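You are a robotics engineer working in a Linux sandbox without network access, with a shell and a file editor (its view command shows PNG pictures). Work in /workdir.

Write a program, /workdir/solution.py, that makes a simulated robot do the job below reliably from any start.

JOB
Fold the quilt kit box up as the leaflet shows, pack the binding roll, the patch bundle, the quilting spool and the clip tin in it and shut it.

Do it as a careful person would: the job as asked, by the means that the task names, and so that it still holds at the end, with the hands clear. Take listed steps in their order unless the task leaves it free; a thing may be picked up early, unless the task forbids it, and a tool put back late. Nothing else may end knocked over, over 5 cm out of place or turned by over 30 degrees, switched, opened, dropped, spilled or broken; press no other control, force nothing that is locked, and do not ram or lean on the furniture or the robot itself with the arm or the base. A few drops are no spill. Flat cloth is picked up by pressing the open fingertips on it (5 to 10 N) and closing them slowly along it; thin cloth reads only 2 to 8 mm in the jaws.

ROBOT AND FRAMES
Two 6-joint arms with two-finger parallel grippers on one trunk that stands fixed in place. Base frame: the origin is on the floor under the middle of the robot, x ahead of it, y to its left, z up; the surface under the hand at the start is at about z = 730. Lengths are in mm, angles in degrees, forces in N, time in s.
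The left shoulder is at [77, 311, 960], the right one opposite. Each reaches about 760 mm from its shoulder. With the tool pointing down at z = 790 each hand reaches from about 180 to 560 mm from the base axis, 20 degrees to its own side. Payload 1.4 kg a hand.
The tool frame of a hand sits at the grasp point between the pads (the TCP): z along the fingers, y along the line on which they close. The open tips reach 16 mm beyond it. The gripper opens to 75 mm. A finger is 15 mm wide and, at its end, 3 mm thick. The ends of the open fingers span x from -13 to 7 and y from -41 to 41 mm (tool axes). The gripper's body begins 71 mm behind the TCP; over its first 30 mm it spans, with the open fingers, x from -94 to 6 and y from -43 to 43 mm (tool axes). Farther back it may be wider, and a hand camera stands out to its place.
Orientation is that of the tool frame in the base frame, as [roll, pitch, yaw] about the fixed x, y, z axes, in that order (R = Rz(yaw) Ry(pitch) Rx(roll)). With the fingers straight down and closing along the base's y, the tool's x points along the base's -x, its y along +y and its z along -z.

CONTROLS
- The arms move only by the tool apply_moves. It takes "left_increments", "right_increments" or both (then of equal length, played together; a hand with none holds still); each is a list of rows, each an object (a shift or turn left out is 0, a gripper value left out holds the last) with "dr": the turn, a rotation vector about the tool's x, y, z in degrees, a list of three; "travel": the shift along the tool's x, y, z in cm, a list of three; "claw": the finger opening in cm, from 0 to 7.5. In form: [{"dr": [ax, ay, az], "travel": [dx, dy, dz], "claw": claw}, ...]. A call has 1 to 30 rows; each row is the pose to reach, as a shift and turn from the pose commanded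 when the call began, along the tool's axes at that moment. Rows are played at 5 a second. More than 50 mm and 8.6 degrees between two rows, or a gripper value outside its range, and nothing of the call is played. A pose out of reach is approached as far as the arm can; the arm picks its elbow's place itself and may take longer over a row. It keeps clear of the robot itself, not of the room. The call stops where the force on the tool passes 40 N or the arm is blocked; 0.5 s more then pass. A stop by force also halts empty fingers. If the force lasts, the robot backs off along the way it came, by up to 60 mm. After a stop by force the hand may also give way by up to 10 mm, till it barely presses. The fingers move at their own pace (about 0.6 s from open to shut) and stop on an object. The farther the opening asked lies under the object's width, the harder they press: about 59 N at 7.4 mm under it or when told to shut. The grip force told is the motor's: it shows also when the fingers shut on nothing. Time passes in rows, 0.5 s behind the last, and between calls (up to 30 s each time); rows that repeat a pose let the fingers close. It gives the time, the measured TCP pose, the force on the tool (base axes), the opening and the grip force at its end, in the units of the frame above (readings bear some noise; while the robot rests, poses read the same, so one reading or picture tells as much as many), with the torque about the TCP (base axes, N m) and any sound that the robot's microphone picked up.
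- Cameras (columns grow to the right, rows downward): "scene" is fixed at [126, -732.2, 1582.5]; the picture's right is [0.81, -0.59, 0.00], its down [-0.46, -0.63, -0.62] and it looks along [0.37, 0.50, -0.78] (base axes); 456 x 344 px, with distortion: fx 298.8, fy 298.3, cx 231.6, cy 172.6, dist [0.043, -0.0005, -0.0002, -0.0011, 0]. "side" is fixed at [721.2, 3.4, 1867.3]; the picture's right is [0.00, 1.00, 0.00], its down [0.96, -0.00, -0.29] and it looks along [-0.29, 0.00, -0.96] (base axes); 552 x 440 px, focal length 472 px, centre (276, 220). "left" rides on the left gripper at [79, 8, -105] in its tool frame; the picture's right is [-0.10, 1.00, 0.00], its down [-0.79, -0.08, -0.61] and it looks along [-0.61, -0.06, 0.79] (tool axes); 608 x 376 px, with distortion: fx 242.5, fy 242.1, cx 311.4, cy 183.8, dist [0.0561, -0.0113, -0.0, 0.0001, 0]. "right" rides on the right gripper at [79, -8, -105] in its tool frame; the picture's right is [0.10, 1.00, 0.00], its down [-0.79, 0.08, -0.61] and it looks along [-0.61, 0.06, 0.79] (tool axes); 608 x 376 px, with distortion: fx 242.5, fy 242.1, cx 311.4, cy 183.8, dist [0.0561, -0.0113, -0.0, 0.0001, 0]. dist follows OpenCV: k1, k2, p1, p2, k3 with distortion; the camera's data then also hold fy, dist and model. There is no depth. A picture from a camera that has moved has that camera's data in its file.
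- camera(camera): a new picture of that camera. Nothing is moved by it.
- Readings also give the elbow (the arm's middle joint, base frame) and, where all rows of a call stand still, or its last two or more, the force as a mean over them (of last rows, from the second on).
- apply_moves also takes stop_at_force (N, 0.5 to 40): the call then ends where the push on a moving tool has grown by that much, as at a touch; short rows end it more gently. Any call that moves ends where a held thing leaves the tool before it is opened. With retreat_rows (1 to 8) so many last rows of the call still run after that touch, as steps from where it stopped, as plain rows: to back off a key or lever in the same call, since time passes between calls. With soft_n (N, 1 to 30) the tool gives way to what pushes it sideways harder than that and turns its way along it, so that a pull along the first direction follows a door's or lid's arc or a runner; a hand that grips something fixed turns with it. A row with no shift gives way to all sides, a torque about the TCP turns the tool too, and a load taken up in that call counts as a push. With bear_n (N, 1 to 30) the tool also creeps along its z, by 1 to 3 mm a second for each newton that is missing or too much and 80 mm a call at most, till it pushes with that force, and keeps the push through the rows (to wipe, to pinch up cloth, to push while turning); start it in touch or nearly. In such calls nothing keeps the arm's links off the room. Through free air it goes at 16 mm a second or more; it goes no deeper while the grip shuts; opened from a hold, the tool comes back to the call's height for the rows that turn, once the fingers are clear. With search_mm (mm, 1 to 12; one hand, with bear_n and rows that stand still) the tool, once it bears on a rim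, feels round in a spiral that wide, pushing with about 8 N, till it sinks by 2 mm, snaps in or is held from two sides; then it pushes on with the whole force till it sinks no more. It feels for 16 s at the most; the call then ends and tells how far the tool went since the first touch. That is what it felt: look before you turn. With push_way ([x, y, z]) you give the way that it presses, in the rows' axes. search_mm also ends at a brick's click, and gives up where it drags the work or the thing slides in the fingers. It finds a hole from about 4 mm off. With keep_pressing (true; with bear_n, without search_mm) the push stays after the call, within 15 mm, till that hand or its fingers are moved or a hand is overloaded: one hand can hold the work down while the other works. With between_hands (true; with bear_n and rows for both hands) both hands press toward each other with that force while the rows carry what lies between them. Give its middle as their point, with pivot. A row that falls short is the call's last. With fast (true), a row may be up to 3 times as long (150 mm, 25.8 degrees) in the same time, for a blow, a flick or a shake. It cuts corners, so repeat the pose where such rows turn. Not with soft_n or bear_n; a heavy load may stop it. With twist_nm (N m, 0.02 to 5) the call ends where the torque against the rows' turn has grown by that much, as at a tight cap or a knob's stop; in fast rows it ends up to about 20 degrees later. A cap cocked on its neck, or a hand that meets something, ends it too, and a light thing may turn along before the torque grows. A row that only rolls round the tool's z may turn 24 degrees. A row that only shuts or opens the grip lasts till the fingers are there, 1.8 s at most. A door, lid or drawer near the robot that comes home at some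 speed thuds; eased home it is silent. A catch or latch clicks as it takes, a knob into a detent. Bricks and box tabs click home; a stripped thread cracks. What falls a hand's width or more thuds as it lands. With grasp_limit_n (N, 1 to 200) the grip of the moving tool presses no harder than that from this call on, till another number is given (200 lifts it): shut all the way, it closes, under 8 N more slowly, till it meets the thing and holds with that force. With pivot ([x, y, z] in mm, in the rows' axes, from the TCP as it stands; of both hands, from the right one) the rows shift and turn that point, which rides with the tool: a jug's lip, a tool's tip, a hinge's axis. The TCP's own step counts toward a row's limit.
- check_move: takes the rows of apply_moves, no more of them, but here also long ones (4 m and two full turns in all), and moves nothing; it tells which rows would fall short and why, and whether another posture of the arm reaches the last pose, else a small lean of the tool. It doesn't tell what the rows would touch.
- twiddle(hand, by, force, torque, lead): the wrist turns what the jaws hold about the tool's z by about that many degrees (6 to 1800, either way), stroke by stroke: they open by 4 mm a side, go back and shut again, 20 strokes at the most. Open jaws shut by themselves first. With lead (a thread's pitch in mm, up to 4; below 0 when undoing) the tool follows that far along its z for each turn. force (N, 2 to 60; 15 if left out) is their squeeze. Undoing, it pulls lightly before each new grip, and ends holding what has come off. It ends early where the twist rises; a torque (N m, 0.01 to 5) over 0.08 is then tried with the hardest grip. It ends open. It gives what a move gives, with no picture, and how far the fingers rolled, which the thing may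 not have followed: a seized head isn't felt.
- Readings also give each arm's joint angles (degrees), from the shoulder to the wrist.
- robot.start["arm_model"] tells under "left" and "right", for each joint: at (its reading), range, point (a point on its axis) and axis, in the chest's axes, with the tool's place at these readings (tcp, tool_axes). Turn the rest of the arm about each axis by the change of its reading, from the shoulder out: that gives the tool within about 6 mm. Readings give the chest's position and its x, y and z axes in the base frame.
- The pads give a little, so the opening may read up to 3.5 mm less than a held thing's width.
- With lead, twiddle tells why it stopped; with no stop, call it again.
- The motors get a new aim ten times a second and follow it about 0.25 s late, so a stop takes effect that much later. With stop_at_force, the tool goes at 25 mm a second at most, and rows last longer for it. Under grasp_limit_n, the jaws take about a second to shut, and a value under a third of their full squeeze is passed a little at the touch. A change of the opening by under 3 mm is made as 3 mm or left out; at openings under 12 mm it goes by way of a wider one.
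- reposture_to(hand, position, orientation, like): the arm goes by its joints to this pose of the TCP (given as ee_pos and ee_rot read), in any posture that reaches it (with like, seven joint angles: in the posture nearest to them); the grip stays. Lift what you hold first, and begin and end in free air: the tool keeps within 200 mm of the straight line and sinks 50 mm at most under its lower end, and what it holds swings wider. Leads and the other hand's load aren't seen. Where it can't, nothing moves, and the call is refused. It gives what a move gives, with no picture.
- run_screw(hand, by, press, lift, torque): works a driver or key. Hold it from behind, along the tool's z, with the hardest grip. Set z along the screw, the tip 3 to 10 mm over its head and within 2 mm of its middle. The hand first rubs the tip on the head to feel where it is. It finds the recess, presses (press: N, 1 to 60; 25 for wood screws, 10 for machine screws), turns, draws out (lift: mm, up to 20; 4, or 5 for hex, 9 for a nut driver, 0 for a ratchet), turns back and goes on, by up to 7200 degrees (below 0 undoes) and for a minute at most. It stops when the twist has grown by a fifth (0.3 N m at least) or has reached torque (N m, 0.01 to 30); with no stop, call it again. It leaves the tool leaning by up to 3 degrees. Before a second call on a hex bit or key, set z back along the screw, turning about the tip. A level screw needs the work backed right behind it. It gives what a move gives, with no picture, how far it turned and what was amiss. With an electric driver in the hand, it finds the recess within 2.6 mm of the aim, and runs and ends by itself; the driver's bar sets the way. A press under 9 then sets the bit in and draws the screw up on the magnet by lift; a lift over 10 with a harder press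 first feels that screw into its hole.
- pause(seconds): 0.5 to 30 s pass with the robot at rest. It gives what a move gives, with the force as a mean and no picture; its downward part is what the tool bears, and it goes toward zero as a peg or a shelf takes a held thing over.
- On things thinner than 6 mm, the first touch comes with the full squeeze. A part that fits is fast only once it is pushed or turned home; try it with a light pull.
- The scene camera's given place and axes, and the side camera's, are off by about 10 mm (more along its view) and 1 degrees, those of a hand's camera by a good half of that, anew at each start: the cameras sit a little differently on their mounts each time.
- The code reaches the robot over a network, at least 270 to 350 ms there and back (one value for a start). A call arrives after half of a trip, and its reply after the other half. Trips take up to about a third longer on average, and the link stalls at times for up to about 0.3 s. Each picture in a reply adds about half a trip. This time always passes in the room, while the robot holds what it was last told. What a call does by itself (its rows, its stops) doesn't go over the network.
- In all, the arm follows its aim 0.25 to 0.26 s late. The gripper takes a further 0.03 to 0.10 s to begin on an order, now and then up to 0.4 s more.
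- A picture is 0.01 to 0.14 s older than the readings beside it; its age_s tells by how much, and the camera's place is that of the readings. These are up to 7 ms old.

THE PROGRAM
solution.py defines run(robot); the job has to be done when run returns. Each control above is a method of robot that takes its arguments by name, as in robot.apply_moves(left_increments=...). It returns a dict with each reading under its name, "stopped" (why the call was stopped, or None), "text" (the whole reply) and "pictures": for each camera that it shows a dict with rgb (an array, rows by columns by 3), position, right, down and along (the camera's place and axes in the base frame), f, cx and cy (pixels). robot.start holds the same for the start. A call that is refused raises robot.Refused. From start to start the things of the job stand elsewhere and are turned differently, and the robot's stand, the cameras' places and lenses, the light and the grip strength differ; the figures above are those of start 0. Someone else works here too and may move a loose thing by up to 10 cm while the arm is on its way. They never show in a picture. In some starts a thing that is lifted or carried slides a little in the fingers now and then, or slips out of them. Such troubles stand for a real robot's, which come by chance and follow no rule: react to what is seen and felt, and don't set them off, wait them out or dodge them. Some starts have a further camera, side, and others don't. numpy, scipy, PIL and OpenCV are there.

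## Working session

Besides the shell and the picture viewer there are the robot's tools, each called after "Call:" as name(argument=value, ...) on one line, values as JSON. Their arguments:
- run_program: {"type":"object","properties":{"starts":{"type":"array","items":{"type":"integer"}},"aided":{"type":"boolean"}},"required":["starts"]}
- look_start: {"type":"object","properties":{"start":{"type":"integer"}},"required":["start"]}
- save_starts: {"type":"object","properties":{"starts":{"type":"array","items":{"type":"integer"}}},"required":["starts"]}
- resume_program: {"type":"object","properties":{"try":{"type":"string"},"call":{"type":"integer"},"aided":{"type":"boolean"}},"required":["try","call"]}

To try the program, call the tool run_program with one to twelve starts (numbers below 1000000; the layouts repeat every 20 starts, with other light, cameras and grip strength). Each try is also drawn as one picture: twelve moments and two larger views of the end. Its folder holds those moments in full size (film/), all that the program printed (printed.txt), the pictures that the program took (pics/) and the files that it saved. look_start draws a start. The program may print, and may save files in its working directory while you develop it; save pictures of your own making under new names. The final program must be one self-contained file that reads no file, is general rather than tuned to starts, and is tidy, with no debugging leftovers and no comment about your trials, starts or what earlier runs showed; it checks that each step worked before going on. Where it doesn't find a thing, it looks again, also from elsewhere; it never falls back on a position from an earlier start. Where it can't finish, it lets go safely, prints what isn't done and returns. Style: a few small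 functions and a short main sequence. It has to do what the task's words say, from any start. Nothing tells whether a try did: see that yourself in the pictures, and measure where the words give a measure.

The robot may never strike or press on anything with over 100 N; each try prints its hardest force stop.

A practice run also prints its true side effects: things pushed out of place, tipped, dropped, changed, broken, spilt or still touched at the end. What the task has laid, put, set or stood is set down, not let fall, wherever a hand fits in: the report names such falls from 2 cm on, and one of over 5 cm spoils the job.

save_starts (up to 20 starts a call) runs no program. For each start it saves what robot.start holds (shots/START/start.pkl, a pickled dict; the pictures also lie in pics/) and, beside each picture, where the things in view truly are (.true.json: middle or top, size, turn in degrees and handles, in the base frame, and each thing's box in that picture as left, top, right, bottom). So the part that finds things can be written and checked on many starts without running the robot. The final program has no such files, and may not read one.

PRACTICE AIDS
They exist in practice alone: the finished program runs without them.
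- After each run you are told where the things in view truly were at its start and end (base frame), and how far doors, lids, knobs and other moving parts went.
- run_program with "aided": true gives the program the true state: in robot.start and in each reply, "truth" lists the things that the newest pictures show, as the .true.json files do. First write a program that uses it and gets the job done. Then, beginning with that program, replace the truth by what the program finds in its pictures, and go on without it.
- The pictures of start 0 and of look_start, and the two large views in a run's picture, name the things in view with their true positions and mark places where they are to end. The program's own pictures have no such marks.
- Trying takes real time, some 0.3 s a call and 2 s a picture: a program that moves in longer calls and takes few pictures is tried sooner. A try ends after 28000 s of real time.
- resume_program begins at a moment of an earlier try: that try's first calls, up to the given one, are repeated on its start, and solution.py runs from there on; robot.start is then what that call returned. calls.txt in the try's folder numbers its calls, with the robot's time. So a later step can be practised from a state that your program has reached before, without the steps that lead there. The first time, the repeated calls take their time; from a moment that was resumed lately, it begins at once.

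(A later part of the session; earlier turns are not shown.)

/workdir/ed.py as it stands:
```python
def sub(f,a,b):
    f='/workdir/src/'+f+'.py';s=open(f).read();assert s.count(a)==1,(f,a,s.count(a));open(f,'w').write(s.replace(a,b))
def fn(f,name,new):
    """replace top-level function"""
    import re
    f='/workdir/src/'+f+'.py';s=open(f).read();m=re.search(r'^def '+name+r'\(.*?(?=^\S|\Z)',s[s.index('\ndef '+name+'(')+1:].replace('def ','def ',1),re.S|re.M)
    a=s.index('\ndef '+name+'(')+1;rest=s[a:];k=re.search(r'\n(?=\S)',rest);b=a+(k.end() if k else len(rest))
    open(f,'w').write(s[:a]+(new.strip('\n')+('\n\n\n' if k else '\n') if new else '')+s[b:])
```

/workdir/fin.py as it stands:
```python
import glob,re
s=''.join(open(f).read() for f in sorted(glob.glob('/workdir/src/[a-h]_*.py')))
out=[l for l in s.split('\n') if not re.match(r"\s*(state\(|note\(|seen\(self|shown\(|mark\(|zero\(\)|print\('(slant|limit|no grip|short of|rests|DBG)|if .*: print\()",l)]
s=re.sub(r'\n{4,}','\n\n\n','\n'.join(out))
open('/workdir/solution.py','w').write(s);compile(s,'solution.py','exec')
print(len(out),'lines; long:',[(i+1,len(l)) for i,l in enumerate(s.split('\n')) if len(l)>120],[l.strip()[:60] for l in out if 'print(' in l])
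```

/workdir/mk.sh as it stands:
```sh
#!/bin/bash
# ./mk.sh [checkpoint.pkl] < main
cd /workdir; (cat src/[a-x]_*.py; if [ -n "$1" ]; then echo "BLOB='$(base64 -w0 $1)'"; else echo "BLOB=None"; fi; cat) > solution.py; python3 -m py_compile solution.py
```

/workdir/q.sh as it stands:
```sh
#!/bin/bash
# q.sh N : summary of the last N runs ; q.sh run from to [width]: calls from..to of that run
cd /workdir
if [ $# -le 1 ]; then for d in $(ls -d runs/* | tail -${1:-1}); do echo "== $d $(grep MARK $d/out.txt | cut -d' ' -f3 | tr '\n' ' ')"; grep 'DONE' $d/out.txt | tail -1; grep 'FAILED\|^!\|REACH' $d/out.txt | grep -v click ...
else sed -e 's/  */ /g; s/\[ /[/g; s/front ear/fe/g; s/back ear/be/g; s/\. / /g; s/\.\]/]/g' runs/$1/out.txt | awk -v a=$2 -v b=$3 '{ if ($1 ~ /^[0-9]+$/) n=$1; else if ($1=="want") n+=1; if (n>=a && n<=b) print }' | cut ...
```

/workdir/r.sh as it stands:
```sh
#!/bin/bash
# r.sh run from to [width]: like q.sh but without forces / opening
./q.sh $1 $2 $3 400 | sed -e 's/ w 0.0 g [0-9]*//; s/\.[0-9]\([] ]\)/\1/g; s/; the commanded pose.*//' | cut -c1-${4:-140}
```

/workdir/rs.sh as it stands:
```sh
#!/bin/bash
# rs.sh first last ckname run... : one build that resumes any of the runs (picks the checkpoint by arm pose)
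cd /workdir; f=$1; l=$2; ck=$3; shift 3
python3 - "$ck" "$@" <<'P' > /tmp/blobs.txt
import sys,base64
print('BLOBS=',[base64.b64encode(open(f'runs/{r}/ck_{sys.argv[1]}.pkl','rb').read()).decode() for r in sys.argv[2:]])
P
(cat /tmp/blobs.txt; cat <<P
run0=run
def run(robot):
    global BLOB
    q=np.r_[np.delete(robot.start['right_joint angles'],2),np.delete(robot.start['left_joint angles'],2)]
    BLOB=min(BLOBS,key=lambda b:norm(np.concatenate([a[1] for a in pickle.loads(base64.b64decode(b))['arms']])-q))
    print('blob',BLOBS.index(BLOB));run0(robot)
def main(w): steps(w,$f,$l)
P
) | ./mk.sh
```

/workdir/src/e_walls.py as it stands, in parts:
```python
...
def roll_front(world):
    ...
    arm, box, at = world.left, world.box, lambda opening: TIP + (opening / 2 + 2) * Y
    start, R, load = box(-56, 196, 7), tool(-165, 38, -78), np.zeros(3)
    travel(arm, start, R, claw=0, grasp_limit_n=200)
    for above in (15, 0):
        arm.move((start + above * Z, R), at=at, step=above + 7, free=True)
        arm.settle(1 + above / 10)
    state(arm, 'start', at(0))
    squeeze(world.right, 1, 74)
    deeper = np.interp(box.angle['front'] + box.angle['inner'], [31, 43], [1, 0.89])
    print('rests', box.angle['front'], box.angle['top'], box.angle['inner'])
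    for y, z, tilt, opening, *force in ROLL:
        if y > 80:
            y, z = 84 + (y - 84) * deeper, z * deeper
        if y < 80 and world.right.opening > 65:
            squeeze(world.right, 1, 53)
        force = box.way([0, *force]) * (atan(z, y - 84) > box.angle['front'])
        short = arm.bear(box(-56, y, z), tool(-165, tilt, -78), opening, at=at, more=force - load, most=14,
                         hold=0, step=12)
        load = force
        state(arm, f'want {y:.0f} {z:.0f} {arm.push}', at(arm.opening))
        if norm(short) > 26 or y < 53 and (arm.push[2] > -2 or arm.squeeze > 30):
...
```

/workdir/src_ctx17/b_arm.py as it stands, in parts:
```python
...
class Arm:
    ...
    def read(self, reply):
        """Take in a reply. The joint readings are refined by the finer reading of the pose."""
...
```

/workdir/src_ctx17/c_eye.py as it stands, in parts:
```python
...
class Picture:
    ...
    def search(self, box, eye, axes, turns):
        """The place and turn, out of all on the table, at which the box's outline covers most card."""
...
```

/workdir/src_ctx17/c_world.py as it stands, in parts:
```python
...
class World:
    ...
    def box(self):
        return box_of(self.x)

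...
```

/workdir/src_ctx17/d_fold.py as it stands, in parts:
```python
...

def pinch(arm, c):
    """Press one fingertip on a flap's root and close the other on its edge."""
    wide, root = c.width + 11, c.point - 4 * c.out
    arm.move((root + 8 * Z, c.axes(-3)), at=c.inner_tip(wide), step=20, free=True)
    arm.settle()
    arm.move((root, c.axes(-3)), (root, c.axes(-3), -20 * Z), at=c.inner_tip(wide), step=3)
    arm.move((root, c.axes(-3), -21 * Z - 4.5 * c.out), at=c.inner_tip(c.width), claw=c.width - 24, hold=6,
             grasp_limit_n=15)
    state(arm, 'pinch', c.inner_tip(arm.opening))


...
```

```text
truly, parts that move: quilt kit box right front ear turns from 90 (shut) to 0 (open) degrees: -0 at the start, -35 to 165.8 on the way, 89.6 at the end; quilt kit box right side turns from 90 (shut) to 0 (open) degrees: 0 at the start, 0 to 149.7 on the way, 89.3 at the end; quilt kit box inner wall turns from 90 (shut) to 0 (open) degrees: -0 at the start, -0 to 127.6 on the way, 96.3 at the end; quilt kit box front wall turns from 90 (shut) to 0 (open) degrees: -0 at the start, -0.2 to 90.6 on the way, 89.5 at the end; quilt kit box wall top turns from 90 (shut) to 0 (open) degrees: -0 at the start, -0.2 to 89.4 on the way, 82.8 at the end; quilt kit box right back ear turns from 90 (shut) to 0 (open) degrees: 0 at the start, -35.4 to 172 on the way, 92.9 at the end; quilt kit box back wall turns from 90 (shut) to 0 (open) degrees: -0 at the start, -0.4 to 90.6 on the way, 87.9 at the end; quilt kit box left front ear turns from 90 (shut) to 0 (open) degrees: -0 at the start, -40.2 to 172 on the way, 89.6 at the end

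start 3017: the program ran to its end; ended at 1500 s after 745 calls; force stops 1, the hardest at 40 N; side effects: none; picture: runs/133_start3017/film.png
truly, at the start (base frame, mm): quilt kit box middle [397.0, -224.0, 731.0], turned 143.0 degrees; binding roll middle [422.0, 139.0, 753.0], turned -15.0 degrees; quilt kit box inside top [396.0, -226.0, 733.0], turned 143.0 degrees; patch bundle middle [516.0, 242.0, 749.0], turned -11.0 degrees; quilting spool middle [498.0, 147.0, 755.0], turned -15.0 degrees; clip tin middle [442.0, 239.0, 747.0], turned -18.0 degrees; quilt kit box right side middle [302.0, -153.0, 731.0], turned to 0.0 degrees (shut 90.0, open 0.0); quilt kit box right front ear middle [369.0, -65.0, 731.0], turned to -0.0 degrees (shut 90.0, open 0.0); quilt kit box right back ear middle [237.0, -239.0, 731.0], turned to 0.0 degrees (shut 90.0, open 0.0); quilt kit box front wall middle [463.0, -137.0, 731.0], turned to -0.0 degrees (shut 90.0, open 0.0); quilt kit box wall top middle [480.0, -114.0, 731.0], turned to -0.0 degrees (shut 90.0, open 0.0); quilt kit box inner wall middle [497.0, -92.0, 731.0], turned to -0.0 degrees (shut 90.0, open 0.0); quilt kit box back wall middle [331.0, -311.0, 731.0], turned to -0.0 degrees (shut 90.0, open 0.0); quilt kit box right lid wing middle [180.0, -331.0, 731.0], turned to 0.0 degrees (shut 90.0, open 0.0); quilt kit box left side middle [491.0, -296.0, 731.0], turned to 0.0 degrees (shut 90.0, open 0.0); quilt kit box lid middle [268.0, -394.0, 731.0], turned to 0.0 degrees (shut 90.0, open 0.0)
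truly, at the end (base frame, mm): quilt kit box middle [376.0, -125.0, 731.0], turned 176.0 degrees; binding roll middle [336.0, -162.0, 748.0], turned -51.0 degrees; quilt kit box inside top [376.0, -126.0, 733.0], turned 176.0 degrees; patch bundle middle [418.0, -100.0, 744.0], turned -93.0 degrees; quilting spool middle [402.0, -164.0, 750.0], turned -47.0 degrees; clip tin middle [339.0, -96.0, 742.0], turned 176.0 degrees; quilt kit box lid middle [376.0, -132.0, 781.0], turned to 92.6 degrees (shut 90.0, open 0.0); quilt kit box back wall middle [371.0, -210.0, 757.0], turned to 87.5 degrees (shut 90.0, open 0.0); quilt kit box left back ear middle [437.0, -210.0, 757.0], turned to 89.8 degrees (shut 90.0, open 0.0); quilt kit box right back ear middle [306.0, -201.0, 757.0], turned to 89.9 degrees (shut 90.0, open 0.0); quilt kit box left lid wing middle [465.0, -134.0, 762.0], turned to 89.5 degrees (shut 90.0, open 0.0); quilt kit box right lid wing middle [287.0, -123.0, 762.0], turned to 89.8 degrees (shut 90.0, open 0.0); quilt kit box left side middle [470.0, -131.0, 757.0], turned to 89.3 degrees (shut 90.0, open 0.0); quilt kit box right side middle [283.0, -119.0, 757.0], turned to 90.0 degrees (shut 90.0, open 0.0); quilt kit box wall top middle [381.0, -44.0, 782.0], turned to 83.1 degrees (shut 90.0, open 0.0); quilt kit box lid flap middle [381.0, -52.0, 761.0], turned to 87.1 degrees (shut 90.0, open 0.0)
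truly, parts that move: quilt kit box right side turns from 90 (shut) to 0 (open) degrees: 0 at the start, 0 to 149.4 on the way, 90 at the end; quilt kit box right front ear turns from 90 (shut) to 0 (open) degrees: -0 at the start, -33.4 to 172 on the way, 89.6 at the end; quilt kit box right back ear turns from 90 (shut) to 0 (open) degrees: 0 at the start, -33.9 to 172 on the way, 89.9 at the end; quilt kit box front wall turns from 90 (shut) to 0 (open) degrees: -0 at the start, -0.2 to 90.6 on the way, 89.5 at the end; quilt kit box wall top turns from 90 (shut) to 0 (open) degrees: -0 at the start, -0.1 to 89.9 on the way, 83.1 at the end; quilt kit box inner wall turns from 90 (shut) to 0 (open) degrees: -0 at the start, -0 to 127.1 on the way, 96 at the end; quilt kit box back wall turns from 90 (shut) to 0 (open) degrees: -0 at the start, -0.3 to 90.6 on the way, 87.5 at the end; quilt kit box right lid wing turns from 90 (shut) to 0 (open) degrees: 0 at the start, 0 to 151.4 on the way, 89.8 at the end
```

```bash
cd /workdir && grep MARK runs/133_start3008/out.txt; ./r.sh 133_start3008 262 410 135 | grep -v "^DBG\|^short\|^rests" | cut -c1-150
```

```text
MARK 1 171
MARK 2 299
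MARK over 322
MARK over 350
MARK over 377
MARK over 404
265 fe- 3 l [-98 124 21] F [-6 4 4] side-=92 fe-=17 d [0 9 0] 
266 fe- 4 l [-75 116 22 ] F [-6 5 2] fe-=40 d [0 9 0] 
267 fe- 3 l [-61 101 28] F [-6 7 1] side-=90 fe-=70 d [0 9 0] 
268 fe- 6 l [-50 78 28] F [-5 9 2] fe-=105 d [0 9 0] 
269 fe- 6 l [-59 56 21] F [-5 9 2] side-=85 fe-=136 d [0 9 0] 
270 fe- 6 l [-76 40 20] F [-3 5 3] fe-=166 d [0 9 0] 
272 up l [-48 115 84] F [1 -3 -3] fe-=85 d [0 9 0] 
279 straddle r [45 -45 5] F [5 0 16] w 54 g 0 d [0 9 0] 
286 fe+ 3 l [95 130 10] F [10 -6 -2] fe+=16 d [0 9 0] 
287 fe+ 3 l [72 123 13] F [9 -4 -4] fe+=39 d [0 9 0] 
288 fe+ 2 l [57 103 21] F [3 -2 -5] fe+=72 d [0 9 0] 
289 fe+ 4 l [54 77 30] F [-8 9 2] fe+=106 d [0 9 0] 
290 fe+ 6 l [65 57 25] F [-8 10 2] side+=87 fe+=140 d [0 9 0] 
291 fe+ 2 l [76 48 25] F [-12 12 4] fe+=172 d [1 9 0 ] 
293 up l [56 116 81] F [-1 1 -4] fe+=90 d [1 9 0 ] 
DONE fold_ears inner=47 side-=84 fear-=85 bear-=72 side+=87 fear+=90 bear+=67
MARK 2 299
304 straddle r [44 -45 5] F [4 -0 18] w 54 g 0 d [-0 6 0] 
311 start l [-57 196 5] F [-0 1 -3] d [-0 6 0] 
313 want 169 6 [0 -1 -1] l [-54 167 10] F [-2 5 3] d [-0 6 0] 
314 want 163 15 [-0 -1 -0] l [-53 164 14] F [1 -0 4] inner=50 d [-0 6 0] 
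315 want 156 26 [0 -2 -0] l [-56 153 28] F [1 -0 2] front=5 top=3 inner=55 d [-0 6 0] 
316 want 148 36 [-0 -2 0] l [-56 151 31 ] F [4 0 -6] front=7 inner=58 d [-0 6 0] 
317 want 138 45 [-0 -3 0] l [-57 142 41] F [-1 5 -7] front=12 top=6 inner=73 d [-0 6 0] 
318 want 127 54 [0 -3 -0] l [-57 124 56] F [0 4 -4] w 14 g 0 front=9 top=10 inner=94 d [-0 6 0] 
319 want 113 62 [0 -4 -1] l [-59 116 57] F [-3 8 3] w 34 g 0 front=13 inner=100 d [-0 6 0] 
320 want 98 67 [0 -5 -1] l [-58 109 52] F [-2 10 4] w 48 g 1 front=1 top=5 inner=82 d [-0 5 0] 
321 want 83 69 [0 -5 -0 ] l [-60 104 41] F [-3 11 6] w 49 g 3 front=4 top=1 inner=57 d [-2 2 1] 
322 left up l [-27 297 126] F [-1 -2 -4] w 48 g 0 inner=54 d [-2 2 1] 
MARK over 322
332 straddle r [42 -46 5] F [5 0 17] w 55 g 5 side+=91 d [1 6 0] 
339 start l [-55 196 7 ] F [-0 -0 -3] d [1 6 0] 
341 want 169 6 [0 -1 -1] l [-53 165 12] F [-2 4 3] d [0 6 0] 
342 want 163 15 [0 -1 -0] l [-54 161 17] F [-0 -0 4] d [0 6 0] 
343 want 156 26 [-0 -1 0] l [-54 154 27 ] F [-0 -0 2] inner=56 d [0 6 0] 
344 want 148 36 [-0 -1 1] l [-55 149 32] F [4 0 -4] front=9 top=2 inner=62 d [0 6 0] 
345 want 138 45 [-0 -2 0] l [-57 137 46] F [1 4 -4] front=10 top=6 inner=83 d [0 6 0] 
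346 want 127 54 [-0 -1 -0] l [-56 123 57 ] F [0 4 -4] w 15 g 0 top=8 inner=97 d [0 6 0] 
347 want 113 62 [-0 -2 -1] l [-57 117 57] F [-2 8 4] w 35 g 0 inner=101 d [0 6 0] 
348 want 98 67 [0 -4 -1] l [-58 109 54 ] F [-2 8 5] w 47 g 0 front=14 top=10 inner=109 d [0 6 0] 
349 want 83 69 [0 -5 -0] l [-57 108 40] F [-3 13 7] w 48 g 2 front=0 inner=125 d [0 6 0] 
350 left up l [-17 298 127] F [-1 -2 -5] w 48 g 0 front=2 inner=65 d [0 5 0] 
MARK over 350
359 straddle r [44 -45 5] F [6 0 17] w 57 g 14 top=1 d [3 7 0] 
366 start l [-56 194 6] F [0 -2 -3] d [3 7 0] 
368 want 169 6 [0 -1 -1] l [-53 166 11] F [-2 5 4] d [3 7 0] 
369 want 163 15 [0 -2 -1] l [-53 160 19] F [1 -1 4] d [3 7 0] 
370 want 156 26 [0 -2 -1] l [-55 153 29] F [0 -1 4] d [3 7 0] 
371 want 148 36 [0 -3 -1] l [-57 150 32 ] F [4 -0 -5] front=5 inner=69 d [2 7 0] 
372 want 138 45 [0 -4 -1] l [-54 135 49] F [-0 3 -4] front=7 top=4 inner=91 d [2 7 0] 
373 want 127 54 [0 -4 -2] l [-57 126 54] F [0 3 -4] w 14 g 0 inner=101 d [2 7 0] 
374 want 113 62 [1 -4 -3] l [-59 120 53 ] F [-2 6 4] w 35 g 1 front=3 inner=84 d [2 7 0] 
375 want 98 67 [1 -5 -2] l [-58 112 49] F [-1 9 4] w 48 g 1 front=1 top=2 inner=78 d [2 7 0] 
376 want 83 69 [1 -7 -2] l [-58 108 40] F [-3 13 7] w 48 g 1 top=0 inner=72 d [2 5 1] 
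377 left up l [-21 301 125] F [0 -2 -5] w 48 g 0 front=3 inner=65 d [1 5 1] 
MARK over 377
386 straddle r [45 -46 5] F [5 0 18] w 55 g 5 d [2 7 0] 
393 start l [-56 197 6] F [-3 3 4] d [2 7 0] 
395 want 169 6 [0 -0 -0] l [-52 165 11] F [-1 5 3] d [2 7 0] 
396 want 163 15 [0 -1 -0] l [-54 159 19] F [1 1 5] d [2 7 0] 
397 want 156 26 [0 -2 -0] l [-56 153 29] F [1 -0 3] d [2 7 0] 
398 want 148 36 [0 -2 -0] l [-57 148 33] F [2 -1 -4] front=7 inner=70 d [2 7 0] 
399 want 138 45 [0 -2 -0] l [-53 136 47] F [0 3 -4] top=4 inner=90 d [2 7 0] 
400 want 127 54 [-0 -2 -0] l [-56 126 53 ] F [1 3 -5] w 15 g 0 inner=101 d [2 7 0] 
401 want 113 62 [0 -2 -1] l [-59 119 53] F [-2 6 4] w 35 g 0 front=4 inner=84 d [2 7 0] 
402 want 98 67 [0 -4 -1] l [-57 112 50] F [-2 9 5] w 47 g 0 front=-0 top=2 inner=82 d [2 7 0] 
403 want 83 69 [0 -6 -0] l [-58 108 40 ] F [-2 12 7] w 47 g 2 inner=71 d [0 5 1] 
404 left up l [-16 299 125] F [-2 -1 -5] w 47 g 0 front=3 inner=65 d [0 5 1] 
MARK over 404
FAILED the front wall does not lock
```

```bash
cd /workdir && ./r.sh 133_start3008 171 232 175 | cut -c1-175 | grep -v "^DBG" ; grep "^rests\|look" runs/133_start3008/out.txt | tail -11 | sed -e 's/DBG [-0-9]* //g; s/  */ /g' | cut -c1-170; echo; for d in runs/133* runs/132* runs/128*; do echo -n "$(grep 'DONE fold_ears' $d/out.txt | grep -o 'inner=[0-9]*') $(grep -m1 ^rests $d/out.txt | awk '{printf "%d", $4}') $(grep -c 'MARK over' $d/out.txt); "; done
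```

```text
174 look r 82 0 [379 -209 0] moved [-1 3 0] d [0 -0 -1] be-=-24(-18)
180 pinch r [-22 137 3] F [4 7 17] w 49 g 16 d [0 0 0 ] 
183 roll 48 r [-24 138 5] F [2 4 24] w 44 g 16 top=3 inner=48 d [0 -1 0 ] 
187 look r 74 0 [378 -210 0] moved [-0 -0 -0 ] d [1 -0 -1] be-=-24(-18)
190 pinch r [-23 140 3] F [1 6 16] w 41 g 13 top=-0 inner=25 d [1 0 0 ] 
! 192 right ['stopped in row 3 (right hand): the held thing left the tool
194 roll 39 r [-25 137 4] F [1 6 22] w 23 g 0 top=8 inner=92 d [1 0 0 ] 
198 look r 55 0 [379 -212 0] moved [0 -1 -0] d [0 1 -1] inner=51(47) be-=-24(-18)
203 look l 126 1 [381 -215 0] moved [2 -2 -0] d [-1 4 0] inner=51(47)
206 look l 94 0 [380 -215 0] moved [-0 0 0] d [-0 3 0] inner=51(47)
209 look l 84 4 [379 -214 0] moved [-0 0 0 ] d [0 3 0] inner=51(47)
212 look l 113 1 [379 -214 0] moved [0 -0 0] d [0 3 0] inner=51(47)
219 hold l [2 39 6] F [-7 8 11] top=0 inner=47 d [0 2 0] 
220 hold l [1 37 8] F [-2 4 19] d [0 2 0] 
227 be+ 3 r [94 -125 15] F [8 -2 -3] side+=91 be+=16 d [0 2 0] 
228 be+ 2 r [75 -119 18] F [8 -3 -3] be+=40 d [0 2 0] 
229 be+ 4 r [55 -102 22 ] F [7 -4 -3] be+=73 d [0 2 0] 
230 be+ 2 r [52 -80 21] F [7 -3 -3] be+=102 d [0 2 0] 
231 be+ 3 r [58 -59 16 ] F [-7 1 2] be+=130 d [0 2 0] 
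212 look l 113 1 [ 379.9 -214.4 0.3] moved [ 0.2 -0.3 0.1] d [0. 3.2 0.1] inner=51(47)
251 look r 102 8 [ 379.5 -221.7 0.4] moved [-0.4 -7.2 0.1] d [0.4 9.5 0. ] inner=51(47) side-=90(84) back ear-=63(72) back ear+=63(67)
298 look r 49 0 [ 381.1 -218.3 0.3] moved [ 1.6 3.4 -0.1] d [-0.2 6.1 0.2] inner=51(47) side-=90(84) front ear-=80(85) back ear-=63(72) side+=91(87) front ear+=77(90) bac
rests 0.03997132772872945 -0.022206300076154397 50.85329053432146
326 look r 51 0 [ 378.6 -222.9 1.7] moved [-2.5 -4.6 1.4] d [0.4 6.7 0.3] top=5(1) side-=90(84) front ear-=80(85) back ear-=63(72) side+=91(88) front ear+=78(90)
rests 1.8892446749178557 5.124770848848554 51.5601913455074
354 look r 56 0 [ 376.6 -224.5 1.5] moved [-1.9 -1.7 -0.2] d [2.3 7.4 0.5] top=10(1) inner=54(65) side-=89(84) front ear-=79(85) back ear-=63(72) front ear+=78(90)
rests 2.75598562342993 10.086409633469302 54.382961482759264
381 look r 57 0 [ 376.2 -226.8 2.5] moved [-0.5 -2.3 1. ] d [1.8 7.6 0.5] top=9(0) inner=55(65) side-=89(84) front ear-=78(85) back ear-=63(72) front ear+=78(90) back ear
rests 3.5536622339340096 9.185751113826413 54.8771171450346
408 look r 54 0 [ 374.6 -228.8 3.6] moved [-1.6 -1.9 1.1] d [ 2.3 7.6 -0. ] top=10(1) inner=55(65) side-=89(84) front ear-=78(85) back ear-=63(72) front ear+=78(90) back 

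inner=28 31 1; inner=29 32 1; inner=28 30 1; inner=47 50 4; inner=29 32 1; inner=27 30 1; inner=28 31 1; inner=30 32 1; inner=28 31 1; inner=28 31 1; inner=30 33 1; inner=30 33 1; inner=29 31 1; inner=30 32 1; inner=26 29 1;   0; inner=28 31 1;   0; inner=28 30 1; inner=28 31 1; inner=28 31 1; inner=28 31 1; inner=28 30 3; inner=29 32 1; inner=27 29 1; inner=29 31 1; inner=29 32 1; inner=28 30 1; inner=30 32 1; inner=28 31 1; inner=28 31 1; inner=29 32 1; 
```

```bash
cd /workdir && cat > t.py <<'E'
import glob,re
for f in sorted(glob.glob('runs/13[23]*/out.txt')+glob.glob('runs/128*/out.txt')):
    t=open(f).read()
    if 'MARK 1' not in t: continue
    t=t.split('MARK 1')[1].split('look l')[0];o=[];a=0
    for l in t.split('\n'):
        m=re.search(r'inner=(\d+)(?!\d|\()',l);a=m[1] if m else a
        m=re.search(r'(pinch|roll \d+) r .* w ([\d.]+) g (\d+)',l)
        if m:o.append(f"{m[1].replace('pinch','p').replace('oll ','')} w{m[2]} g{m[3]} a{a}")
    print(f[5:-8],' | '.join(o))
E
python3 t.py; grep -h -A1 "pinch r" runs/13[23]*/out.txt | grep "roll" | awk '{for(i=1;i<=NF;i++) if($i=="g" && $(i+1)<8) print}' | sed -e 's/  */ /g' | cut -c1-120 | head -20
```

```text
128_start2001 p w48.7 g11 a0 | r48 w44.3 g9 a48 | p w44.6 g11 a20 | r39 w41.9 g11 a61
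128_start2003 p w48.0 g16 a0 | r48 w44.4 g13 a48 | p w44.8 g15 a20 | r39 w41.6 g14 a62
128_start2006 p w48.9 g15 a0 | r48 w44.1 g13 a48 | p w45.4 g10 a20 | r39 w41.9 g12 a60
128_start2008 p w49.5 g10 a0 | r48 w44.2 g15 a47 | p w44.9 g12 a20 | r40 w41.9 g12 a61
128_start2009 p w48.3 g9 a0 | r48 w44.5 g10 a48 | p w45.4 g10 a20 | r39 w41.9 g12 a61
128_start2010 p w48.0 g15 a0 | r48 w44.1 g15 a47 | p w46.2 g13 a19 | r39 w42.0 g11 a60
128_start2011 p w49.5 g12 a0 | r48 w44.4 g16 a48 | p w43.9 g11 a20 | r39 w41.6 g14 a62
128_start2012 p w48.6 g15 a0 | r48 w44.2 g17 a48 | p w45.0 g10 a20 | r39 w42.0 g10 a61
128_start2014 p w49.6 g9 a0 | r48 w44.2 g11 a49 | p w45.1 g13 a20 | r38 w41.7 g12 a61
128_start2015 p w48.3 g15 a0 | r48 w44.3 g15 a48 | p w44.7 g15 a20 | r39 w42.0 g14 a61
132_start3000 p w49.0 g13 a0 | r48 w43.8 g11 a49 | p w45.8 g12 a20 | r39 w41.8 g13 a62
132_start3002 p w47.9 g15 a0 | r48 w44.5 g10 a49 | p w47.5 g12 a21 | r39 w41.4 g14 a63
132_start3004 p w48.1 g15 a0 | r48 w44.3 g13 a47 | p w43.7 g15 a20 | r39 w41.9 g12 a59
132_start3005 p w48.3 g16 a0 | r48 w44.1 g11 a48 | p w43.8 g11 a20 | r39 w42.0 g9 a62
132_start3007 p w47.2 g14 a0 | r48 w44.6 g14 a47 | p w45.5 g13 a19 | r39 w42.2 g10 a60
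132_start3011 p w48.8 g11 a0 | r48 w44.0 g9 a49 | p w45.9 g11 a21 | r39 w41.4 g11 a63
132_start3013 p w50.4 g13 a0 | r48 w43.9 g11 a48 | p w46.0 g15 a20 | r38 w41.6 g15 a60
132_start3016 p w49.5 g15 a0 | r48 w44.4 g16 a47 | p w45.3 g9 a19 | r40 w42.1 g9 a61
132_start3018 p w47.0 g15 a0 | r48 w44.5 g17 a47 | p w44.0 g12 a20 | r39 w42.1 g10 a61
132_start3019 p w47.9 g16 a0 | r48 w44.6 g17 a46 | p w46.5 g10 a19 | r40 w42.2 g12 a61
133_start3001 p w47.9 g15 a0 | r48 w43.9 g9 a48 | p w44.6 g12 a20 | r39 w42.1 g11 a61
133_start3003 p w49.2 g14 a0 | r48 w44.4 g13 a48 | p w44.0 g10 a20 | r39 w41.8 g14 a62
133_start3006 p w47.0 g14 a0 | r48 w44.3 g15 a46 | p w45.6 g10 a19 | r40 w42.1 g13 a60
133_start3008 p w49.2 g16 a0 | r48 w44.2 g16 a48 | p w41.6 g13 a25 | r39 w23.0 g0 a92
133_start3009 p w50.7 g11 a0 | r48 w45.9 g6 a48 | p w44.9 g15 a20 | r39 w42.2 g14 a61
133_start3010 p w49.6 g10 a0 | r48 w44.1 g9 a47 | p w44.3 g14 a20 | r39 w42.2 g10 a60
133_start3012 p w48.8 g16 a0 | r48 w44.1 g18 a48 | p w46.2 g14 a20 | r39 w42.2 g10 a60
133_start3014 p w48.6 g16 a0 | r48 w44.1 g16 a48 | p w44.1 g12 a20 | r39 w41.7 g14 a62
133_start3015 p w48.0 g14 a0 | r48 w43.7 g12 a49 | p w47.1 g14 a21 | r38 w41.5 g13 a61
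133_start3017 p w48.6 g15 a0 | r48 w44.2 g16 a48 | p w44.7 g15 a20 | r38 w41.9 g14 a61
133_start3025 p w50.4 g15 a0 | r48 w43.5 g16 a50 | p w46.2 g10 a22 | r38 w40.7 g14 a64
133_start3031 p w49.2 g11 a0 | r48 w44.2 g14 a49 | p w44.6 g9 a22 | r39 w41.2 g14 a64
74 roll 42 r [-93.7 -21. 6.9] F [-9. -0. 22.] w 25.8 g 0 side-=101 d [-1.6 1.9 -0.3] 
108 roll 48 r [95.3 -5.3 5.4] F [ 5. -0. 20.] w 24.4 g 0 side+=10 d [-0.2 1.6 0.1] 
414 roll 48 r [ -88.8 -227.1 6.6] F [-11. 1. 19.] w 18.3 g 0 wing-=112 d [2.7 1. 0.1] 
471 roll 48 r [ 83.9 -234.2 2.7] F [ 2. -1. 23.] w 17.7 g 0 wing+=116 d [11.3 0.6 -1. ] 
36 roll 42 r [-94.7 -18.3 6.8] F [-8. 1. 20.] w 27.4 g 0 side-=8 d [0.9 1.4 0.1] 
73 roll 42 r [-90.5 -19. 7.4] F [-8. 0. 22.] w 25.1 g 0 side-=104 d [-2.1 1. 0. ] 
106 roll 48 r [94.1 -5.3 5.9] F [ 4. -1. 22.] w 27.0 g 0 side+=8 d [-1.5 0.3 0.1] 
418 roll 48 r [ -87.3 -229.7 7. ] F [-7. -0. 22.] w 18.6 g 0 wing-=113 d [-9.3 2.4 1.1] 
452 roll 48 r [ 89.3 -227.8 6.7] F [ 4. -1. 22.] w 17.5 g 0 wing+=10 d [-3.3 4.9 -0.2] 
80 roll 47 r [-94.4 -21.2 6. ] F [-11. -0. 20.] w 26.6 g 0 side-=103 d [-1.7 2.1 0.3] 
150 roll 48 r [92.3 -0.7 2.8] F [ 7. 2. 21.] w 26.6 g 0 side+=104 d [-0.5 1.7 0.1] 
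442 roll 47 r [ -89.1 -227.6 6.1] F [-10. 1. 20.] w 16.9 g 0 wing-=114 d [-6.4 -0.5 0.7] 
474 roll 48 r [ 87.1 -233.6 2.9] F [ 4. -1. 21.] w 17.1 g 0 wing+=9 d [-1.3 0. -0.5] 
498 roll 48 r [ 83.7 -232.8 1.1] F [ 2. -0. 23.] w 18.5 g 0 wing+=113 d [ 1.9 -0.3 -0.7] 
57 roll 48 r [-93.6 -21. 7.7] F [-8. -0. 20.] w 26.6 g 0 side-=105 d [-2.8 1.6 0.1] 
90 roll 48 r [92.4 -6.8 5. ] F [ 5. -1. 20.] w 27.3 g 0 d [-1.3 -0.2 -0.1] 
126 roll 48 r [90.7 -6.6 5.1] F [ 2. -0. 24.] w 26.2 g 0 side+=106 d [-0.6 2.3 -0.2] 
36 roll 38 r [-95.1 -20.9 5.7] F [-8. -1. 19.] w 26.1 g 0 side-=9 d [-1.3 0.8 0.6] 
71 roll 38 r [-93.3 -21.7 6.1] F [-11. -1. 20.] w 27.1 g 0 side-=95 d [-1. 0. 0.3] 
102 roll 48 r [95.2 -0.5 5.1] F [ 6. 1. 19.] w 27.1 g 0 side+=4 d [-1.1 3. 0.2] 
```

```bash
cd /workdir && cat > t.py <<'E'
from ed import *
sub('d_fold','''def pinch(arm, c):
    """Press one fingertip on a flap's root and close the other on its edge."""''','''def pinch(arm, c, stroke):
    """Press one fingertip on a flap's root and close the other on its edge, by so much at the most."""''')
sub('d_fold',"claw=c.width - 24, hold=6,","claw=c.width - stroke, hold=6,")
sub('d_fold',"        pinch(arm, c)\n","        pinch(arm, c, 9.5 if flap == 'inner' else 24)\n")
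sub('e_walls',"np.interp(box.angle['front'] + box.angle['inner'], [31, 43], [1, 0.89])","np.interp(box.angle['front'] + box.angle['inner'], [31, 43], [1, 0.89])\n    first = np.interp(box.angle['top'] + box.angle['inner'] - box.angle['front'], [36, 50], [1, 0.86])")
sub('e_walls',"""            y, z = 84 + (y - 84) * deeper, z * deeper""","""            k = deeper * np.interp(y, [90, 135], [1, first])
            y, z = 84 + (y - 84) * k, max(z * k, 6)""")
E
python3 t.py && ./rs.sh 2 2 2 133_start3008
```

```text
(no output)
```

Call:
resume_program(try="133_start3008", call=299, aided=true)

```text
start 3008: the program ran to its end; ended at 799 s after 111 calls; force stops 0; side effects: none; picture: runs/134_start3008/film.png
truly, at the start (base frame, mm): quilt kit box middle [470.0, -60.0, 731.0], turned 167.0 degrees; binding roll middle [412.0, 268.0, 753.0], turned -42.0 degrees; quilt kit box inside top [469.0, -61.0, 733.0], turned 167.0 degrees; patch bundle middle [543.0, 318.0, 749.0], turned -38.0 degrees; quilting spool middle [484.0, 240.0, 755.0], turned -42.0 degrees; clip tin middle [476.0, 348.0, 747.0], turned -45.0 degrees; quilt kit box right side middle [354.0, -33.0, 731.0], turned to 0.0 degrees (shut 90.0, open 0.0); quilt kit box right back ear middle [330.0, -139.0, 731.0], turned to 0.0 degrees (shut 90.0, open 0.0); quilt kit box right front ear middle [379.0, 74.0, 731.0], turned to -0.0 degrees (shut 90.0, open 0.0); parts board middle [477.0, 293.0, 734.0], turned -42.0 degrees; quilt kit box right lid wing middle [315.0, -246.0, 731.0], turned to 0.0 degrees (shut 90.0, open 0.0); quilt kit box back wall middle [445.0, -166.0, 731.0], turned to -0.0 degrees (shut 90.0, open 0.0); quilt kit box front wall middle [494.0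, 47.0, 731.0], turned to -0.0 degrees (shut 90.0, open 0.0); quilt kit box wall top middle [501.0, 75.0, 731.0], turned to -0.0 degrees (shut 90.0, open 0.0); quilt kit box lid middle [422.0, -267.0, 731.0], turned to 0.0 degrees (shut 90.0, open 0.0); quilt kit box inner wall middle [507.0, 102.0, 731.0], turned to -0.0 degrees (shut 90.0, open 0.0)
truly, at the end (base frame, mm): quilt kit box middle [370.0, -238.0, 732.0], turned -168.0 degrees; binding roll middle [412.0, 268.0, 753.0], turned -42.0 degrees; quilt kit box inside top [370.0, -239.0, 733.0], turned -168.0 degrees; patch bundle middle [543.0, 318.0, 749.0], turned -38.0 degrees; quilting spool middle [484.0, 240.0, 755.0], turned -42.0 degrees; clip tin middle [476.0, 348.0, 747.0], turned -45.0 degrees; quilt kit box inner wall middle [339.0, -87.0, 754.0], turned to 56.9 degrees (shut 90.0, open 0.0); quilt kit box left side middle [461.0, -219.0, 757.0], turned to 91.0 degrees (shut 90.0, open 0.0); quilt kit box right side middle [276.0, -257.0, 757.0], turned to 84.1 degrees (shut 90.0, open 0.0); quilt kit box right front ear middle [287.0, -170.0, 759.0], turned to 85.0 degrees (shut 90.0, open 0.0); quilt kit box left front ear middle [416.0, -146.0, 756.0], turned to 90.1 degrees (shut 90.0, open 0.0); quilt kit box right back ear middle [320.0, -339.0, 759.0], turned to 72.0 degrees (shut 90.0, open 0.0); quilt kit box left back ear middle [454.0, -314.0, 756.0], turned to 66.5 degrees (shut 90.0, open 0.0); quilt kit box wall top middle [342.0, -103.0, 733.0], turned to 1.4 degrees (shut 90.0, open 0.0); quilt kit box front wall middle [348.0, -131.0, 732.0], turned to 1.5 degrees (shut 90.0, open 0.0); quilt kit box back wall middle [392.0, -345.0, 732.0], turned to 0.0 degrees (shut 90.0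, open 0.0)
truly, parts that move: quilt kit box right side turns from 90 (shut) to 0 (open) degrees: 0 at the start, 0 to 149.7 on the way, 84.1 at the end; quilt kit box right back ear turns from 90 (shut) to 0 (open) degrees: 0 at the start, -35.1 to 141.3 on the way, 72 at the end; quilt kit box right front ear turns from 90 (shut) to 0 (open) degrees: -0 at the start, -34.7 to 165.8 on the way, 85 at the end; quilt kit box right lid wing turns from 90 (shut) to 0 (open) degrees: 0 at the start, 0 to 0.2 on the way, 0.2 at the end; quilt kit box back wall turns from 90 (shut) to 0 (open) degrees: -0 at the start, -0 to 0.8 on the way, 0 at the end; quilt kit box front wall turns from 90 (shut) to 0 (open) degrees: -0 at the start, -0.2 to 12.7 on the way, 1.5 at the end; quilt kit box wall top turns from 90 (shut) to 0 (open) degrees: -0 at the start, -0.2 to 11.3 on the way, 1.4 at the end; quilt kit box lid turns from 90 (shut) to 0 (open) degrees: 0 at the start, -0.1 to 0 on the way, -0 at the end
blob 0
FAILED the front wall does not lock
```

```bash
cd /workdir && ./r.sh 134_start3008 300 352 135 | grep -v "^DBG\|^short" | cut -c1-130; ./r.sh 133_start3009 290 325 135 | grep "want\|start" | head -16 | cut -c1-130
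```

```text
305 straddle r [47 -44 5] F [5 1 16] w 54 g 0 inner=47 side-=84 fe-=85 be-=72 side+=87 fe+=90 be+=67 d [-0 6 0] 
312 start l [-54 195 7] F [1 -2 -5] d [-0 6 0] 
rests 0.03997132772872945 -0.022206300076154397 50.85329053432146
314 want 157 6 [0 -1 -0] l [-56 160 4] F [-2 6 4] top=2 inner=54 d [-0 6 0] 
315 want 152 13 [0 -2 -1 ] l [-54 150 16] F [1 0 4] front=6 inner=56 d [-0 6 0] 
316 want 146 22 [0 -3 -0] l [-55 147 21 ] F [-0 0 3] d [-0 6 0] 
317 want 139 31 [-0 -4 0] l [-56 147 21] F [2 1 -5] front=8 inner=58 d [-0 6 0] 
318 want 131 39 [0 -5 1 ] l [-60 139 27] F [-1 6 -6] front=12 top=5 inner=65 d [-2 3 1] 
319 want 121 47 [0 -5 -0] l [-55 117 52] F [0 3 -3] w 14 g 0 top=10 inner=95 d [-3 2 2] 
320 want 111 57 [0 -5 -1] l [-56 107 61] F [1 5 -4] w 35 g 1 front=3 top=7 inner=92 d [-3 2 2] 
321 want 98 65 [1 -7 -3] l [-57 105 59] F [-2 9 4] w 47 g 2 front=1 inner=82 d [-3 2 2] 
322 want 83 69 [0 -7 -1] l [-60 102 40] F [-2 10 4] w 48 g 2 top=2 inner=58 d [-4 0 3] 
323 left up l [-29 294 123] F [-1 -2 -5] w 47 g 0 inner=51 d [-4 0 3] 
MARK over 323
334 straddle r [46 -46 5] F [5 -1 16] w 54 g 0 d [-0 6 0] 
340 start l [-56 196 7] F [-3 3 4] d [-0 6 0] 
rests 0.0423229013181907 3.688628473336096 49.783744458589695
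342 want 157 6 [-0 -0 0] l [-54 157 5] F [-2 6 3] inner=55 d [-0 6 0] 
343 want 152 13 [-0 -0 0] l [-55 150 15] F [1 0 3] front=4 inner=58 d [-0 6 0] 
344 want 146 22 [-0 -1 1] l [-56 148 19] F [1 -1 3] d [-0 6 0] 
345 want 139 31 [-0 -2 2] l [-56 146 22] F [2 -1 -7] front=8 top=3 inner=62 d [-0 6 0] 
346 want 131 39 [-0 -4 2 ] l [-57 137 32] F [-1 7 -6] front=12 top=6 inner=73 d [-2 2 2] 
347 want 121 47 [0 -3 0] l [-55 113 57] F [0 5 -5] w 15 g 0 top=9 inner=98 d [-3 2 2] 
348 want 111 57 [0 -4 -1] l [-55 109 61] F [0 5 -3] w 35 g 0 front=4 top=6 inner=91 d [-3 2 2] 
349 want 98 65 [1 -6 -3] l [-55 105 60] F [-2 9 4] w 48 g 1 front=2 top=5 inner=82 d [-3 2 2] 
350 want 83 69 [0 -6 -1] l [-59 102 41] F [-1 10 5] w 48 g 1 front=0 top=1 inner=57 d [-4 0 3] 
351 left up l [-14 291 126] F [-1 -1 -4] w 48 g 0 inner=54 d [-4 0 3] 
MARK over 351
290 want 53 46 [-1 1 -3] l [-54 51 44] F [-1 4 6] w 42 g 1 d [-0 -2 -0] 
300 want 93 54 [0 0 -1] r [17 92 51] F [0 0 3] w 44 g 0 d [-1 -3 -0] 
301 want 92 42 [0 0 -3] r [17 90 44] F [-0 0 6] w 41 g 0 inner=122 d [-0 -3 0] 
302 want 90 37 [0 1 -4] r [18 89 42 ] F [1 1 8] w 41 g 0 top=11 d [-0 -3 0] 
304 want 86 24 [0 0 -5] r [16 87 27] F [-9 -4 6] w 31 g 8 front=90 top=13 inner=128 d [-0 -1 -0] 
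306 want 86 22 [0 0 -5] r [16 86 27] F [-8 -5 7] w 25 g 7 top=20 side-=86 d [-1 -2 -0] 
308 want 86 22 [0 0 -4] r [16 87 23] F [-4 -2 5] w 19 g 7 top=35 inner=125 d [-0 -1 -0] 
310 want 86 22 [0 0 -4 ] r [16 87 22] F [-6 -3 4] w 13 g 3 top=50 inner=121 d [-0 -1 -0] 
```

```bash
cd /workdir && cat > t.py <<'E'
from ed import *
sub('e_walls',"\n    first = np.interp(box.angle['top'] + box.angle['inner'] - box.angle['front'], [36, 50], [1, 0.86])","")
sub('e_walls',"""            k = deeper * np.interp(y, [90, 135], [1, first])
            y, z = 84 + (y - 84) * k, max(z * k, 6)""","""            y, z = 84 + (y - 84) * deeper, z * deeper""")
E
python3 t.py && python3 fin.py
```

```text
1594 lines; long: [] ['print(f\'Stopped: {trouble}. Not done: {", ".join(list(STEPS)', "print('The box is folded, packed and shut.')"]
```

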